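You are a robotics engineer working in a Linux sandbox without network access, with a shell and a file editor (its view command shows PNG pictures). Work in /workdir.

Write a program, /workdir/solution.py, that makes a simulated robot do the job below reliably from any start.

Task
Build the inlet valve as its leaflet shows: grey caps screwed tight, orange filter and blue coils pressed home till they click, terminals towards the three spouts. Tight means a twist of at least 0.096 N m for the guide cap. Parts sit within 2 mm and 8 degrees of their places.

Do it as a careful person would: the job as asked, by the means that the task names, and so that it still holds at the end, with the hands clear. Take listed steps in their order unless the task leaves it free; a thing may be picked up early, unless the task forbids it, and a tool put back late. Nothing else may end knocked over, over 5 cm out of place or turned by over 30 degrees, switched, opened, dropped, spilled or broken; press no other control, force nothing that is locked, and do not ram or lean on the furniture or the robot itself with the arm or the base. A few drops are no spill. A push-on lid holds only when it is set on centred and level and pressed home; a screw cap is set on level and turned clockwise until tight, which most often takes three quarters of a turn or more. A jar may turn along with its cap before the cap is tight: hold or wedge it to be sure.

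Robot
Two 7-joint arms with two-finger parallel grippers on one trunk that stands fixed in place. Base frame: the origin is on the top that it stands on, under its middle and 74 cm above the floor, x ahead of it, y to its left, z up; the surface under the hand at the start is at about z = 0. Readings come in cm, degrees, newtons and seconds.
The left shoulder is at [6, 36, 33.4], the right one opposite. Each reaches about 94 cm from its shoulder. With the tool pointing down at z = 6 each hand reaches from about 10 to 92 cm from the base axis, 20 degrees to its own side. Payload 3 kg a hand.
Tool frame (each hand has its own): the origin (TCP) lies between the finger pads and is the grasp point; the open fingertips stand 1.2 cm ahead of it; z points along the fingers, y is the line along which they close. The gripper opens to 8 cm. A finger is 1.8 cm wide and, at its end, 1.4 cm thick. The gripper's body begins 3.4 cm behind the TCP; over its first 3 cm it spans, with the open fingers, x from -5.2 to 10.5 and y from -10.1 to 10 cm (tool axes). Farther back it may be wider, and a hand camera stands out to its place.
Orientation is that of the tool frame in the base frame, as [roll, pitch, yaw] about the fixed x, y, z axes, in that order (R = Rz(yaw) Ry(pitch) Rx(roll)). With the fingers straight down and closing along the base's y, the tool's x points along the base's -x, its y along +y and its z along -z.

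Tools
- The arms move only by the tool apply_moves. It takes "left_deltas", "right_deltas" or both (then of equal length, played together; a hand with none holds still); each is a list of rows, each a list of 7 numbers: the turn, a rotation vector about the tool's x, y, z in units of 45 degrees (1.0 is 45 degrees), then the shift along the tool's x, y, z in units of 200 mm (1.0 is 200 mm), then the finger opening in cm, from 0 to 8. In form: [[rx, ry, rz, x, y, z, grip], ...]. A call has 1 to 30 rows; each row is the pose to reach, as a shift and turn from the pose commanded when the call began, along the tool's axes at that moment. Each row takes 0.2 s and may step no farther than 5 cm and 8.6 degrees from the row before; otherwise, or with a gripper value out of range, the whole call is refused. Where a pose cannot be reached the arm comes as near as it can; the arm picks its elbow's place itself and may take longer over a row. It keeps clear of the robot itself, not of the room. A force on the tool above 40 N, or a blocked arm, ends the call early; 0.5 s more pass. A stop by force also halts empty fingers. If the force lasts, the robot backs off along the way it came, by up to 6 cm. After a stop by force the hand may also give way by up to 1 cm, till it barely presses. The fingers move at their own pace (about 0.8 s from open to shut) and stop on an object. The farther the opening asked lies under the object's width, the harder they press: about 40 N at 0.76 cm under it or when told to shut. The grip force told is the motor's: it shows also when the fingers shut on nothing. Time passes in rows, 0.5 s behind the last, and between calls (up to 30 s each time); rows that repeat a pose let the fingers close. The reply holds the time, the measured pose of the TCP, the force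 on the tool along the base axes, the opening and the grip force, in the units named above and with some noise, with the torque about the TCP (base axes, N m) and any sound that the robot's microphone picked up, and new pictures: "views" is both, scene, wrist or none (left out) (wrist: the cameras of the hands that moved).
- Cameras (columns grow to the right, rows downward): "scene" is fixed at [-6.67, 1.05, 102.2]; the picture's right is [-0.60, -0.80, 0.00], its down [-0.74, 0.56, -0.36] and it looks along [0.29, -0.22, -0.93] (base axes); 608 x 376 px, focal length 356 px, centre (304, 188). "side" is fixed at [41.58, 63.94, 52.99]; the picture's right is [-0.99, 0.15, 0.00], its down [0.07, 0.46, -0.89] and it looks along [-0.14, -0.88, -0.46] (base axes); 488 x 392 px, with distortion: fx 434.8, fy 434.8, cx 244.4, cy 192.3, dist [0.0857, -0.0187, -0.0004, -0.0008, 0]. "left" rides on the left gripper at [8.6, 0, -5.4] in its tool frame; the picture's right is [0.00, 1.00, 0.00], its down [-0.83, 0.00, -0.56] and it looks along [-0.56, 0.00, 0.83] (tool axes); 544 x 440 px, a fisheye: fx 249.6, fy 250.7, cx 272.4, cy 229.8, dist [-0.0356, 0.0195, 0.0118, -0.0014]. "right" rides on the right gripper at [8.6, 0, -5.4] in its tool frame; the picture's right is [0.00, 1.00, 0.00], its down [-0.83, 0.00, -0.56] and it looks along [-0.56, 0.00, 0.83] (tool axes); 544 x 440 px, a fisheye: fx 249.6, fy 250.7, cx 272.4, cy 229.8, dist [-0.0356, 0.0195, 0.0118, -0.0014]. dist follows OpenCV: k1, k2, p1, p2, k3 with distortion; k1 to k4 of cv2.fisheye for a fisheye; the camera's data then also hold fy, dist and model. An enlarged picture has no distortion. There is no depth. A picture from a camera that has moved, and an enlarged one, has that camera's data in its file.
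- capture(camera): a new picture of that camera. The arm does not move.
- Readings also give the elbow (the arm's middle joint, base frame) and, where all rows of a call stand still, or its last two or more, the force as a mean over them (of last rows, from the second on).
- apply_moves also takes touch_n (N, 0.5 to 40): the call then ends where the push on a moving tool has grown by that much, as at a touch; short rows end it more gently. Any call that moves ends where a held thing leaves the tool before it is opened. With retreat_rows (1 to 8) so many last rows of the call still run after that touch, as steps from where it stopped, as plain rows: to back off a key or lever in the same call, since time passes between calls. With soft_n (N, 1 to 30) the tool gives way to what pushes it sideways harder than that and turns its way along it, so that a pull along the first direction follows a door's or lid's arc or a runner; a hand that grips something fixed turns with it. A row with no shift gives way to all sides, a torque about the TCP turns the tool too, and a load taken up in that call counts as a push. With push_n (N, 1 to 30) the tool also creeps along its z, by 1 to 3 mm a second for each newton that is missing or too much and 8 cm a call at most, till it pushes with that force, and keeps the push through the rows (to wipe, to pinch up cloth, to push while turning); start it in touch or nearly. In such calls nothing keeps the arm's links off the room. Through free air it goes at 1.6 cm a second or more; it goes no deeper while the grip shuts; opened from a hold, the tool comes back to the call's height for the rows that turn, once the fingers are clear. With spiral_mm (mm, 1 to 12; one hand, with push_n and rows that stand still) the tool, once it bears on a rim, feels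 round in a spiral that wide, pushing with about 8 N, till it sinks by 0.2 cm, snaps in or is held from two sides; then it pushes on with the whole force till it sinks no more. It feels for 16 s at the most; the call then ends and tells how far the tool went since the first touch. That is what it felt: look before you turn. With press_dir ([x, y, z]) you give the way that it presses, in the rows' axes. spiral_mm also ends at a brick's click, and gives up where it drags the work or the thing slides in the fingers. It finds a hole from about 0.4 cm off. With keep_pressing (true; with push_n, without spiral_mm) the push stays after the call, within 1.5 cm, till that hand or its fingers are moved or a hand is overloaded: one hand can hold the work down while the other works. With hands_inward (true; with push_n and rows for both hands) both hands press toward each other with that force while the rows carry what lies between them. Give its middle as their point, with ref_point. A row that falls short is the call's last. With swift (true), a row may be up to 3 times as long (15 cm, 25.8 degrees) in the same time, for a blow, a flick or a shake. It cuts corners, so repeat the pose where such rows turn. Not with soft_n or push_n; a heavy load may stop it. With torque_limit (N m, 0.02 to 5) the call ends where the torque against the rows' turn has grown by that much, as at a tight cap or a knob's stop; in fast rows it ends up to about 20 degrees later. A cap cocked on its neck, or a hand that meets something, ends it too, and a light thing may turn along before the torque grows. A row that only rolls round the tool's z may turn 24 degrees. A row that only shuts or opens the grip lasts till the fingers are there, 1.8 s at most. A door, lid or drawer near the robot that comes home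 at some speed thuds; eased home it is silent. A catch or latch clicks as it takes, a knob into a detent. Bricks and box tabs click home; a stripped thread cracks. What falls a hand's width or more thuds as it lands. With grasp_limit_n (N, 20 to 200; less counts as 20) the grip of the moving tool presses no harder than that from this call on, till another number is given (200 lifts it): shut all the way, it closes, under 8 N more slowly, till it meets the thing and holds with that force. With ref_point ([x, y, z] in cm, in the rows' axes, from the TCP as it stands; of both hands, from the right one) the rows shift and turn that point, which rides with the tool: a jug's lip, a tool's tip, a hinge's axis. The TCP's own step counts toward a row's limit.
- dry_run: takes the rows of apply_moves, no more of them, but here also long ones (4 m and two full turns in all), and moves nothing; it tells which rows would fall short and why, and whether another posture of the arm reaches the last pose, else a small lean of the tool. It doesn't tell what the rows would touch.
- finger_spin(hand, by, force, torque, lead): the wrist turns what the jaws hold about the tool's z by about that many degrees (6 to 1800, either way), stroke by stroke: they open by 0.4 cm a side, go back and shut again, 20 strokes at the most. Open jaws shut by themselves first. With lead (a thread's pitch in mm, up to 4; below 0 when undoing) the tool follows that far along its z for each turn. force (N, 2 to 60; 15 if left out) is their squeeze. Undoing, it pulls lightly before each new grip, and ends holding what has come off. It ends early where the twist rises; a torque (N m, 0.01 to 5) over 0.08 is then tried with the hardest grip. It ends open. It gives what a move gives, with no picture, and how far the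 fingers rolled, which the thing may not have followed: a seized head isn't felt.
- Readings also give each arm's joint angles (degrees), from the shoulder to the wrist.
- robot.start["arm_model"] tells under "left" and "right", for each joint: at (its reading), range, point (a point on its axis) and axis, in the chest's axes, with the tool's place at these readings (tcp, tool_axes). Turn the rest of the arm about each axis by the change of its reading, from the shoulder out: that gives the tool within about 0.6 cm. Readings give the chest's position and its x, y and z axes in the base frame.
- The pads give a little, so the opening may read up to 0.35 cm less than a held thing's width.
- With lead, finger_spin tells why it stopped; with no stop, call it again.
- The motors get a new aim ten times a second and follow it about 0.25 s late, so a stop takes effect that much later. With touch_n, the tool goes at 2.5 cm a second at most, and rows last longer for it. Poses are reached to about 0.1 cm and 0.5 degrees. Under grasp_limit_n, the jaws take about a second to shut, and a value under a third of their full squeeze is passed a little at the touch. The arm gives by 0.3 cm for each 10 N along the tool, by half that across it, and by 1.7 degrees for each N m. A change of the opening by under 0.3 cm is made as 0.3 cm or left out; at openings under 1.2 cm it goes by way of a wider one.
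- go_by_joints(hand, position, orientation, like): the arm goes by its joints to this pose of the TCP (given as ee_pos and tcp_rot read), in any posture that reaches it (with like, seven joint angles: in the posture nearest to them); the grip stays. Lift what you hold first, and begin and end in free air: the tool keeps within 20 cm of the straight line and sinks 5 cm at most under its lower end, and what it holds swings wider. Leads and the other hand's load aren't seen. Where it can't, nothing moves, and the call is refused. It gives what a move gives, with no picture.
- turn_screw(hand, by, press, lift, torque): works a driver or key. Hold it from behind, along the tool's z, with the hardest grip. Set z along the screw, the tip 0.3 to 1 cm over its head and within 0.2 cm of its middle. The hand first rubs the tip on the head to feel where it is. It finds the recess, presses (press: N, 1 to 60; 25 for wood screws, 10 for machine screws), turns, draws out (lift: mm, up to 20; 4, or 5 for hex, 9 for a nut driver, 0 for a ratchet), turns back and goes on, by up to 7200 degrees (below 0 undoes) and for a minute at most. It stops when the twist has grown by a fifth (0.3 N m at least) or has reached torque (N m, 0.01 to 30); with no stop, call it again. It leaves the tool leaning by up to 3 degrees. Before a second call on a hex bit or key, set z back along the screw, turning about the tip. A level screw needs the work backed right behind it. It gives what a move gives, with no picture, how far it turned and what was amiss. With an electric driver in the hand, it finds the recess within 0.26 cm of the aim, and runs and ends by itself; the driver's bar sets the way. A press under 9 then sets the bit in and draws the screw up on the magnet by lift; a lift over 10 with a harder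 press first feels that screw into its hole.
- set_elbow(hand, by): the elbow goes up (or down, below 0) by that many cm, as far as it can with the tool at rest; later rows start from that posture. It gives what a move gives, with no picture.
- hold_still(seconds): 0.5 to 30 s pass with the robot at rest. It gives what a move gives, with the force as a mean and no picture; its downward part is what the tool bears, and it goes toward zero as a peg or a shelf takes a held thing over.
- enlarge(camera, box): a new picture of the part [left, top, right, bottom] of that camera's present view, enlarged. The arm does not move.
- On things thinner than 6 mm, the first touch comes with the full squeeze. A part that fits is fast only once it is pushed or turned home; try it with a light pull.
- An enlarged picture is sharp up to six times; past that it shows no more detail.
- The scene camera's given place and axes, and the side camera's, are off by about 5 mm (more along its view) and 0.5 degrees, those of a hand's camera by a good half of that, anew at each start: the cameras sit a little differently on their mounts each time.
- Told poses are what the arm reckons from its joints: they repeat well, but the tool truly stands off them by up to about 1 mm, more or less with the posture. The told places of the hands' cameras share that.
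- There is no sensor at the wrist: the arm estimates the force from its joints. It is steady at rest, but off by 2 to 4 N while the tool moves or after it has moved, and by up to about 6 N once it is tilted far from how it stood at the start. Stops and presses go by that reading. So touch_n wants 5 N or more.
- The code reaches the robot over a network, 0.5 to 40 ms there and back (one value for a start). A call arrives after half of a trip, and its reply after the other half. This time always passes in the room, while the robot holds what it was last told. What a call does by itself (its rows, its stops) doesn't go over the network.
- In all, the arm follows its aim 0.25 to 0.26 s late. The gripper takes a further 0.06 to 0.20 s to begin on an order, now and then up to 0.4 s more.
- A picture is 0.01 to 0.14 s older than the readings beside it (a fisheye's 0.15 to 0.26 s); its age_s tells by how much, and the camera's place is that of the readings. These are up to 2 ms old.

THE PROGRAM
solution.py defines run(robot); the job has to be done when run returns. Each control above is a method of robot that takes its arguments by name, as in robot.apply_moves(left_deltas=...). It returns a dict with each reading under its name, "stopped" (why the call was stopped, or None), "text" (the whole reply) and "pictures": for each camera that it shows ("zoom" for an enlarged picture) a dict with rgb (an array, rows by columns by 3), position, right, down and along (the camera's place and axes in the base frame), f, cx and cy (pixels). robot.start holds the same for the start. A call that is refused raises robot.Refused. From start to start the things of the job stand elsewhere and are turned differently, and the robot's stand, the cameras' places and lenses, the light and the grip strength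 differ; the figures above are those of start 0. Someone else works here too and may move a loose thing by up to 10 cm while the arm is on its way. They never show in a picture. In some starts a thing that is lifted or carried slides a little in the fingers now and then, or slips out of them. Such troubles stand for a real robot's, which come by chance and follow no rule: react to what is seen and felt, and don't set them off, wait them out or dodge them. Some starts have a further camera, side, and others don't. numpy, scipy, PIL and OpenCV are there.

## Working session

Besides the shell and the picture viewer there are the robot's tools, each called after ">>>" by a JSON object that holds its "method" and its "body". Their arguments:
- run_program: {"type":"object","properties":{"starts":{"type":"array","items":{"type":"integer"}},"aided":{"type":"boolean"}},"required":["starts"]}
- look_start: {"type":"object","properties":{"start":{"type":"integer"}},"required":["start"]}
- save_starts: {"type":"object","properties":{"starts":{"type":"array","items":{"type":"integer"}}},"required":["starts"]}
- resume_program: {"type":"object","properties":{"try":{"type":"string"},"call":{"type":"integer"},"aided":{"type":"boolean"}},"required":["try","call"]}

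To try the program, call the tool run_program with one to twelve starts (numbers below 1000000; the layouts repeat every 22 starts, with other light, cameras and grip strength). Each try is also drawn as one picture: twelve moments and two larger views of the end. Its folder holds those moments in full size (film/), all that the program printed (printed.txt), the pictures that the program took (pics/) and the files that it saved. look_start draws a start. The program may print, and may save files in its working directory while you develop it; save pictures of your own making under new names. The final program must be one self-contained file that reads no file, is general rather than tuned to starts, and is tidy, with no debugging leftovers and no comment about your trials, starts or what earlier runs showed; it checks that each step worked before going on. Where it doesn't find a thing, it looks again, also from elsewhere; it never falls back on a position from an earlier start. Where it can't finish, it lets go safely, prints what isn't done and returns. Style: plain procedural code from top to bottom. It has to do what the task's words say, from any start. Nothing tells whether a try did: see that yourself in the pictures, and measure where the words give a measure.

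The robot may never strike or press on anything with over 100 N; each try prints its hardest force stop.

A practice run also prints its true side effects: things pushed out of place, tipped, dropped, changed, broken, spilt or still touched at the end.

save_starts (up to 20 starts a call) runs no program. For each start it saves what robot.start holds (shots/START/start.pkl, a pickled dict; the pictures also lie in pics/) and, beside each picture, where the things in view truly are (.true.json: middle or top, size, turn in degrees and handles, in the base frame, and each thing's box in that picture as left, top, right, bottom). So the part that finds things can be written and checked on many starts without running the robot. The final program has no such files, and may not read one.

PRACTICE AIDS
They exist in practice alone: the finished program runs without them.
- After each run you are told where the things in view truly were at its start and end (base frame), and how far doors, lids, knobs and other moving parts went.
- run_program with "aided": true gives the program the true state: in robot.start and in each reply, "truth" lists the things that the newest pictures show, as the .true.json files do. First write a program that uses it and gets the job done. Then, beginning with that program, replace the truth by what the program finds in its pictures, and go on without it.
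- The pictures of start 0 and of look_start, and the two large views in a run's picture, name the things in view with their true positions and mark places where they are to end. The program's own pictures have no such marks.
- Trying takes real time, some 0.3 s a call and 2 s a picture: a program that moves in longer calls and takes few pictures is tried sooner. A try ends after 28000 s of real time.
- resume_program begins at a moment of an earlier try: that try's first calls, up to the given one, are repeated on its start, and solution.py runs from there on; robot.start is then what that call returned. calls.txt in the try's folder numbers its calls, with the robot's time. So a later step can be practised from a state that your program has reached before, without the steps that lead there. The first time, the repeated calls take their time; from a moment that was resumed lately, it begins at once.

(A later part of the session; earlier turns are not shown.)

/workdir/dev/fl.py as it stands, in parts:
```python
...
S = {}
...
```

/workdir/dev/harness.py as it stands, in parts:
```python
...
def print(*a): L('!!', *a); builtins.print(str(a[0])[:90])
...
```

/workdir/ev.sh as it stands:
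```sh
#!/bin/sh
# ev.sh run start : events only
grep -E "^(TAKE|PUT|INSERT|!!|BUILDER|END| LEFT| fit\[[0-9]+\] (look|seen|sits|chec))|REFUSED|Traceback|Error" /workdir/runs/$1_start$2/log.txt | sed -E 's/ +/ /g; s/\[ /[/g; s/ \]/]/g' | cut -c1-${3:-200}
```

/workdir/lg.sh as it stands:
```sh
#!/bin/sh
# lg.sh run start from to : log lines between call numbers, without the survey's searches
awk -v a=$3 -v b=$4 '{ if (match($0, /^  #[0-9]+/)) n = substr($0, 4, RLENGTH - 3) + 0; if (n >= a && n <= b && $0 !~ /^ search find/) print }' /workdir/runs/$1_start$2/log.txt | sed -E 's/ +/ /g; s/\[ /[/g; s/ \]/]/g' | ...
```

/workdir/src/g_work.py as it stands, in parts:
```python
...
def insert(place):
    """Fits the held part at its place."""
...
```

View /workdir/v/a.png

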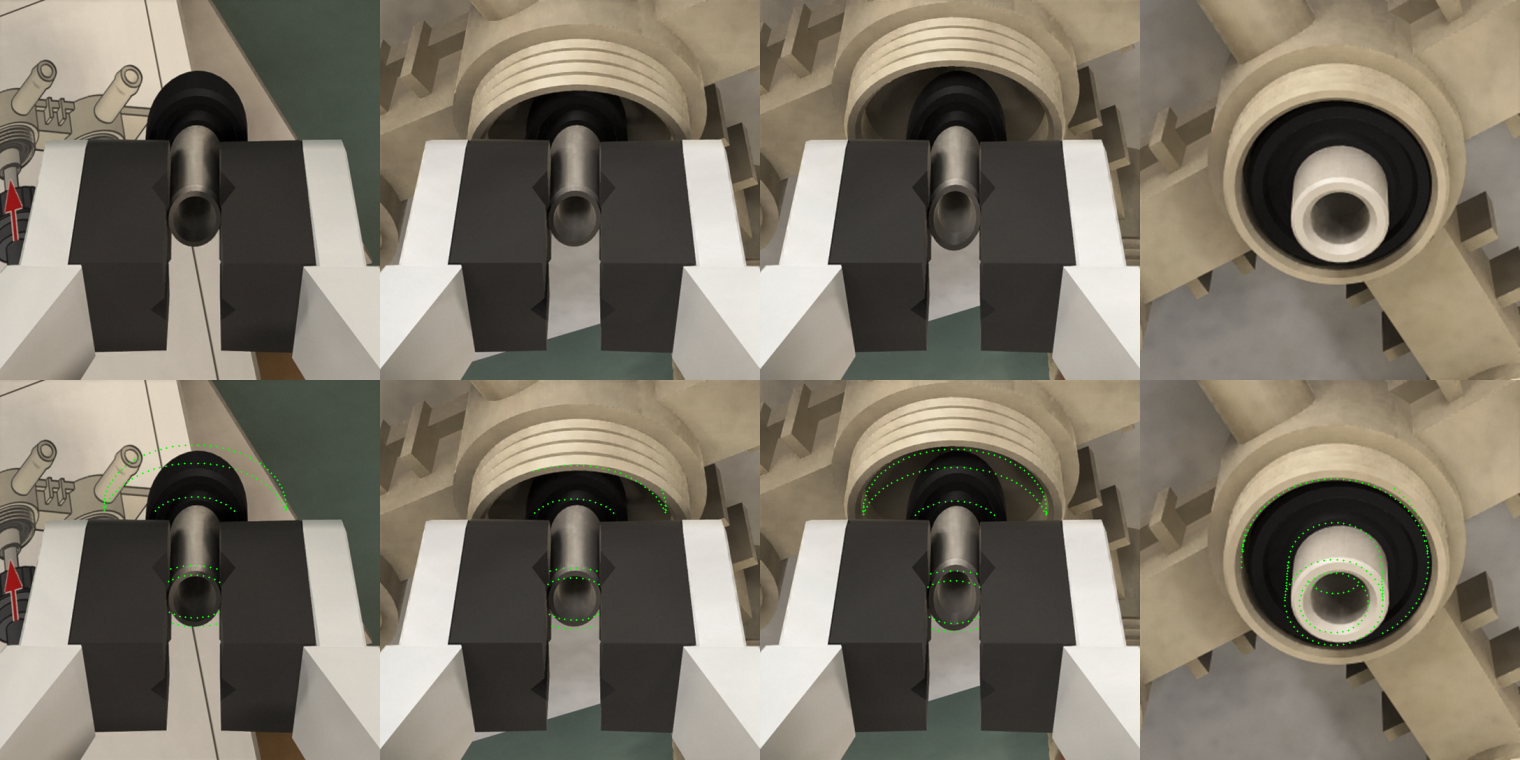

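```bash
cd /workdir; for s in 025_start4 025_start6 025_start8 020_start6; do awk '/^INSERT \(.(filter|plunger)/{f=1} f&&/ goal|touch_n.: 6|push_n|LEFT|sits_right/{print} /^STEP/{f=0}' runs/$s/log.txt | sed -E 's/ +/ /g; s/q\[[^]]*\]//' | cut -c1-220; echo; done; ./ev.sh 025 6 150 | tail -22
```

```text
 goal [ 36.52 -23.51 6.16]
 #96 169s ap l n18 {'touch_n': 6} [ 36.61 -23.52 6.95]  F[-0.1, 1.0, 0.3] op 1.4 36.9 stopped in row 12 (left hand): TOUCH
 #97 171s ap l n8 {'push_n': 20} [ 36.66 -23.53 6.08]  F[-0.4, 6.7, 19.5] op 1.4 37.3 heard: snap
 LEFT filter [ 0.14 -0.02 -0.08]
 fit[19] sits_right filter share 0.86 at [ 36.68 -23.43 4.36] tilt 0.5 moved [ 0.13 0.02 -0.12] [0. 0.44 0.06] TRUE [36.6, -23.5, 4.5] tilt 0 yaw -90.0
 goal [ 30.86 -23.43 6.49]
 #361 550s ap l n14 {'touch_n': 6} [ 30.83 -23.49 6.89]  F[0.6, 1.6, 3.1] op 0.59 36.7 stopped in row 13 (left hand): TOUCH
 LEFT plunger [-0.03 -0.06 0.4 ]
 fit[63] sits_right plunger share 0.16 at [ 30.98 -23.39 5.08] tilt 1.1 moved [ 0. 0.03 -0.13] [-0.86 -0.91 -0.05] TRUE [33.3, -28.2, 1.4] tilt 90 yaw -152.0
 goal [ 31.27 -23.44 6.22]
 #392 587s ap l n14 {'touch_n': 6} [ 31.32 -23.42 6.28]  F[0.4, 1.1, 2.2] op 0.59 36.8 stopped in row 14 (left hand): TOUCH
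 LEFT plunger [0.05 0.02 0.06]
 fit[69] sits_right plunger share 0.77 at [ 30.98 -23.4 5.19] tilt 1.0 moved [-0.03 0.05 -0.05] [-0.09 0.9 -0.01] TRUE [31.0, -23.5, 5.2] tilt 0 yaw 45.0
 goal [ 31.19 -18.31 6.13]
 #420 620s ap l n14 {'touch_n': 6} [ 31.23 -18.31 6.04]  F[1.5, 0.5, 2.1] op 0.59 37.0
 LEFT plunger [ 0.04 0. -0.09]
 fit[75] sits_right plunger share 0.71 at [ 30.97 -18.2 5.24] tilt 0.4 moved [-0. 0.06 -0.01] [0.02 0.28 0.04] TRUE [30.9, -18.2, 5.2] tilt 0 yaw 137.0
 goal [ 30.95 -28.67 6.23]
 #448 656s ap l n14 {'touch_n': 6} [ 31. -28.74 6.18]  F[0.1, 1.0, 3.3] op 0.59 37.1
 LEFT plunger [ 0.05 -0.07 -0.05]
 fit[81] sits_right plunger share 0.80 at [ 30.95 -28.65 5.12] tilt 0.4 moved [-0.03 0.01 -0.1 ] [0.19 0.14 0. ] TRUE [31.0, -28.7, 5.2] tilt 0 yaw 89.0

 goal [ 36.5 -38.48 6.14]
 #95 171s ap r n18 {'touch_n': 6} [ 36.59 -38.5 6.67]  F[0.0, -1.4, 1.7] op 1.4 37.1 stopped in row 14 (right hand): TOUCH
 #96 173s ap r n8 {'push_n': 20} [ 36.65 -38.49 5.97]  F[-3.1, 2.0, 21.2] op 1.4 36.9 heard: snap
 LEFT filter [ 0.15 -0.01 -0.17]
 fit[19] sits_right filter share 0.86 at [ 36.78 -38.53 4.48] tilt 0.2 moved [ 0.09 0.01 -0.01] [-0. 0.15 0.43] TRUE [36.6, -38.5, 4.6] tilt 0 yaw -90.0

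 goal [ 36.38 -43.47 6.14]
 #91 161s ap r n17 {'touch_n': 6} [ 36.45 -43.49 7.17]  F[1.8, -1.9, 1.7] op 1.41 35.2 stopped in row 10 (right hand): TOUCH
 #92 168s ap r n3 {'push_n': 10, 'spiral_mm': 3} [ 36.54 -43.51 6.22]  F[0.2, -0.1, 1.9] op 1.41 35.4 the right tool went since the first touch: [0.08, 0.0, 0.0] stopped in row 3 (right hand): it sank and bears again, or
 #93 170s ap r n8 {'push_n': 20} [ 36.52 -43.53 6.08]  F[-2.1, 3.2, 19.6] op 1.41 34.8 heard: snap
 LEFT filter [ 0.14 -0.06 -0.06]
 fit[19] sits_right filter share 0.87 at [ 36.65 -43.38 4.37] tilt 0.6 moved [ 0.13 -0.02 -0.1 ] [-0.09 0.47 0.06] TRUE [36.6, -43.5, 4.5] tilt 0 yaw -90.0

 goal [ 36.68 -38.5 6.02]
 #96 171s ap r n18 {'touch_n': 6} [ 36.67 -38.54 7.52]  F[-1.3, 1.4, 1.0] op 1.4 37.1 stopped in row 6 (right hand): the force on the tool changed by as much as was asked; the commanded pose now lies on the row's line, a
 #97 184s ap r n3 {'push_n': 10, 'spiral_mm': 3} [ 37. -38.49 6.24]  F[-0.4, -1.7, 5.2] op 1.4 37.0 the right tool went since the first touch: [0.33, 0.06, -1.27] stopped in row 3 (right hand): it sank and bears again, o
 #98 186s ap r n8 {'push_n': 20} [ 36.99 -38.47 6.12]  F[-3.1, 0.7, 21.1] op 1.4 37.1 heard: snap
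 LEFT filter [0.31 0.03 0.1 ]
 fit[18] sits_right filter share 0.86 at [ 36.79 -38.52 4.43] tilt 0.2 moved [ 0.1 -0.01 -0.07] [-0.26 -0.06 -0.68] TRUE [36.6, -38.5, 4.5] tilt 0 yaw 89.0
 goal [ 31.07 -38.55 5.09]
 #158 267s ap r n10 {'touch_n': 6} [ 31.03 -38.58 5.38]  F[-1.0, -1.9, 0.7] op 0.9 3.4 stopped in row 9 (right hand): the force on the tool changed by as much as was asked; the commanded pose now lies on the row's line, 
 LEFT diaphragm [-0.04 -0.03 0.29]
 fit[22] sits_right diaphragm share 0.92 at [ 31.06 -38.57 4.07] tilt 6.8 moved [-0.02 -0.02 0.28] [ 2.57 -6.37 -0.01] TRUE [31.0, -38.5, 4.0] tilt 11 yaw -121.0
 goal [ 31.1 -38.57 5.04]
 #186 302s ap r n10 {'touch_n': 6} [ 31.05 -38.59 5.29]  F[1.5, -0.7, 1.4] op 0.88 3.0 stopped in row 9 (right hand): the force on the tool changed by as much as was asked; the commanded pose now lies on the row's line, 
 LEFT diaphragm [-0.05 -0.02 0.25]
 fit[26] sits_right diaphragm share 0.95 at [ 31.1 -38.57 3.91] tilt 2.5 moved [0.04 0. 0.11] [-0.57 2.37 0.04] TRUE [31.0, -38.5, 3.8] tilt 0 yaw -118.0
PUT diaphragm at [ 47. -12. 0.] lean 10 tilt 0 cost 5.7 goal z 1.92 #202
PUT diaphragm at [ 47. -12. 0.] lean 10 tilt 0 cost 5.8 goal z 1.92 #208
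PUT diaphragm at [ 47. -12. 0.] lean 5 tilt 5 cost 6.3 goal z 2.03 #214
PUT diaphragm at [ 45. -16. 0.] lean 10 tilt 0 cost 6.4 goal z 1.92 #216
 #224 352s ap r n16 {'touch_n': 6} [ 45.19 -15.97 1.8 ]  F[0.4, -2.0, 5.7] op 0.88 3.4
 goal [ 31.09 -33.33 5.1 ]
 #256 399s ap r n11 {'touch_n': 6} [ 31.05 -33.27 5.04]  F[0.5, -1.8, 1.5] op 0.86 3.7 stopped in row 11 (right hand): the force on the tool changed by as much as was asked; the commanded pose now lies on the row's line,
 LEFT diaphragm [-0.04 0.06 -0.06]
 fit[32] sits_right diaphragm share 0.95 at [ 31.09 -33.38 3.91] tilt 2.2 moved [ 0. -0.05 0.07] [1.75 1.22 0.06] TRUE [31.0, -33.3, 3.8] tilt 0 yaw 163.0

TAKE diaphragm left at [22.51 -39.09 0.65] hold 0 skew 0 lean -0 fits False cost 5.9 open 2.8 way 2 h14 #264 real 528
 #267 REFUSED go_by_joints was refused: it found no way there; nothing moved [61. 57. 27. 64. -25. 65. -107.]
 #268 REFUSED go_by_joints was refused: it found no way there; nothing moved [62. 54. 28. 59. -24. 72. -108.]
!! the left arm finds no way to the posture planned
TAKE diaphragm left at [22.51 -39.09 0.65] hold 0 skew 0 lean -0 fits False cost 5.8 open 2.8 way 2 h14 #269 real 532
 #272 REFUSED go_by_joints was refused: it found no way there; nothing moved [61. 57. 27. 64. -25. 65. -92.]
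 #274 REFUSED go_by_joints was refused: it found no way there; nothing moved [61. 57. 27. 64. -25. 65. -92.]
!! the left arm finds no way to the posture planned
TAKE diaphragm left at [22.51 -39.09 0.65] hold 0 skew 0 lean -0 fits False cost 5.8 open 2.8 way 2 h14 #275 real 539
 #278 REFUSED go_by_joints was refused: it found no way there; nothing moved [54. 62. 41. 63. -39. 68. -87.]
 #280 REFUSED go_by_joints was refused: it found no way there; nothing moved [54. 62. 41. 63. -39. 68. -87.]
!! the left arm finds no way to the posture planned
TAKE diaphragm left at [22.51 -39.09 0.65] hold 0 skew 0 lean -0 fits False cost 5.8 open 2.8 way 2 h14 #281 real 546
 #285 REFUSED go_by_joints was refused: it found no way there; nothing moved [47. 70. 59. 61. -57. 75. -82.]
!! the left arm finds no way to the posture planned
TAKE diaphragm left at [22.51 -39.09 0.65] hold 0 skew 0 lean -0 fits False cost 6.1 open 2.8 way 2 h14 #286 real 552
 #289 REFUSED go_by_joints was refused: it found no way there; nothing moved [69. 54. 14. 64. -13. 63. -97.]
 #291 REFUSED go_by_joints was refused: it found no way there; nothing moved [69. 54. 14. 64. -13. 63. -97.]
 #293 REFUSED go_by_joints was refused: it found no way there; nothing moved [69. 54. 14. 64. -13. 63. -97.]
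!! the left arm finds no way to the posture planned
!! Not fitted: diaphragm, plunger, plunger, plunger, cap, cap, cap, coil, coil, coil
END 405s real 562
```

```bash
cd /workdir; ./lg.sh 025 6 263 293 170 | grep -v "^STEP\|^!!\|TAKE" | head -40; cat > /tmp/a.py <<'EOF'
import sys; sys.path.insert(0,'/workdir/dev')
from fl import *
from scipy.spatial.distance import cdist
B=S['BALLS']
print(S['tool_at']('right',S['PARKED'])[:3,3])
for q in ([61,57,27,64,-25,65,-107],[62,54,28,59,-24,72,-108],[61,57,27,64,-25,65,-92],[54,62,41,63,-39,68,-87],[47,70,59,61,-57,75,-82],[69,54,14,64,-13,63,-97]):
    c=S['balls_at']('left',np.array(q,float))[0]; o=S['balls_at']('right',S['PARKED'])[0]
    d=cdist(c,o)-B[:,4]-B[:,4][:,None]; i,j=np.unravel_index(d.argmin(),d.shape)
    st=S['distances'](S['SHAPES']['stand'],c[12:])-B[12:,4:5]
    pole=S['CAMERA_POLE']; v=pole[1]-pole[0]; a=np.clip((c-pole[0])@v/(v@v),0,1); dp=np.linalg.norm(c-pole[0]-a[:,None]*v,axis=1)-B[:,4]
    print(S['tool_at']('left',np.array(q,float))[:3,3],'arm %.1f'%d.min(),B[i],B[j],'stand',st.min(0).round(1),'pole %.1f'%dp.min(), c[dp.argmin()])
EOF
python /tmp/a.py
```

```text
 #263 REFUSED go_by_joints was refused: it found no way there; nothing moved [61. 57. 27. 64. -25. 65. -122.]
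 #265 370s ap l n1 [30.12 -35.98 13.5] q[52 60 33 61 -30 71 -120] F[0.6, -0.1, 0.7] op 2.79 0.3
 #266 371s go l dq 0 [22.47 -39.08 28.07] q[62 50 29 54 -22 80 -109] F[0.5, -1.0, -0.2] op 2.79 0.1
 #267 REFUSED go_by_joints was refused: it found no way there; nothing moved [61. 57. 27. 64. -25. 65. -107.]
 #268 REFUSED go_by_joints was refused: it found no way there; nothing moved [62. 54. 28. 59. -24. 72. -108.]
 #270 374s ap l n1 [22.54 -39.09 28.02] q[62 50 29 54 -22 80 -109] F[0.8, -0.7, 0.5] op 2.79 0.1
 #271 376s go l dq 1 [40.11 -34.79 31.25] q[62 52 16 46 -32 84 -96] F[0.8, -0.6, 0.5] op 2.79 0.1
 #272 REFUSED go_by_joints was refused: it found no way there; nothing moved [61. 57. 27. 64. -25. 65. -92.]
 #273 378s go l dq 1 [32.09 -37.89 21.99] q[62 54 21 55 -28 74 -94] F[-0.4, -0.2, -0.9] op 2.79 0.0
 #274 REFUSED go_by_joints was refused: it found no way there; nothing moved [61. 57. 27. 64. -25. 65. -92.]
 #276 381s ap l n1 [32.09 -37.89 22.] q[62 54 21 55 -28 74 -94] F[-0.3, -0.2, -0.8] op 2.79 0.1
 #277 383s go l dq 1 [26.87 -43.73 16.66] q[47 72 49 49 -12 61 -85] F[-1.1, -0.5, -1.4] op 2.79 0.1
 #278 REFUSED go_by_joints was refused: it found no way there; nothing moved [54. 62. 41. 63. -39. 68. -87.]
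 #279 385s go l dq 1 [23.47 -41.57 14.8] q[50 67 46 56 -26 64 -85] F[0.0, -0.9, -1.8] op 2.79 0.0
 #280 REFUSED go_by_joints was refused: it found no way there; nothing moved [54. 62. 41. 63. -39. 68. -87.]
 #282 388s ap l n1 [23.48 -41.57 14.81] q[50 67 46 56 -26 64 -85] F[-0.2, -0.9, -2.1] op 2.79 0.0
 #283 389s go l dq 1 [23.51 -41.55 28.88] q[53 60 47 46 -23 79 -85] F[0.2, 0.4, -0.8] op 2.79 0.0
 #284 391s go l dq 2 [39.6 -37.01 24.65] q[41 63 52 50 -42 76 -83] F[0.6, -1.1, -0.2] op 2.79 0.1
 #285 REFUSED go_by_joints was refused: it found no way there; nothing moved [47. 70. 59. 61. -57. 75. -82.]
 #287 395s ap l n1 [39.6 -37.01 24.65] q[41 63 52 50 -42 76 -83] F[0.9, -1.1, 0.0] op 2.79 0.1
 #288 397s go l dq 0 [32.06 -23.68 19.84] q[35 60 43 59 -5 102 -96] F[-1.8, -0.3, -1.8] op 2.79 0.1
 #289 REFUSED go_by_joints was refused: it found no way there; nothing moved [69. 54. 14. 64. -13. 63. -97.]
 #290 398s go l dq 1 [27.44 -31.41 14.23] q[52 58 29 61 -9 83 -96] F[-1.5, -0.4, 0.1] op 2.79 0.0
 #291 REFUSED go_by_joints was refused: it found no way there; nothing moved [69. 54. 14. 64. -13. 63. -97.]
 #292 399s go l dq 1 [25.18 -35.27 13.41] q[60 56 22 62 -11 73 -96] F[-1.1, -0.5, -0.3] op 2.79 0.0
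 #293 REFUSED go_by_joints was refused: it found no way there; nothing moved [69. 54. 14. 64. -13. 63. -97.]
[ 48.94 -36.    65.72]
[ 22.69 -38.76  13.77] arm 5.0 [ 6.  -3.2  0.  -7.5  2.8] [  0.   0.   0. -11.   6.] stand [28.5 10.6  7.4 17.9 14.5 41.2 33.3 41.7 35.6] pole 16.1 [12.12  6.21 46.73]
[ 22.48 -39.57  20.68] arm 5.5 [ 6.  -3.2  0.  -7.5  2.8] [ 0.  0. -3.  0.  6.] stand [29.9 15.9  9.4 21.8 16.8 42.4 34.2 42.8 36.4] pole 15.7 [11.14  6.8  48.36]
[ 22.69 -38.76  13.77] arm 5.0 [ 6.  -3.2  0.  -7.5  2.8] [  0.   0.   0. -11.   6.] stand [28.5 10.6  7.4 17.9 14.4 41.2 33.3 41.7 35.6] pole 16.1 [12.12  6.21 46.73]
[ 22.35 -38.96  13.31] arm 4.8 [ 6.  -3.2  0.  -7.5  2.8] [  0.   0.   0. -11.   6.] stand [27.9 10.   6.9 17.3 13.8 40.3 32.6 41.1 35.1] pole 18.7 [14.99  6.71 46.21]
[ 22.59 -39.23  14.04] arm 4.9 [ 6.  -3.2  0.  -7.5  2.8] [  0.   0.   0. -11.   6.] stand [27.1 10.8  7.5 17.9 14.4 38.9 31.4 39.9 34.3] pole 22.1 [18.61  7.58 45.05]
[ 22.52 -39.28  14.86] arm 4.8 [ 5.   0.   0.  -0.5  5.2] [1. 0. 0. 7. 6.] stand [28.5 11.3  7.7 18.3 14.8 41.7 33.7 42.  35.7] pole 13.3 [ 9.24  5.74 46.67]
```

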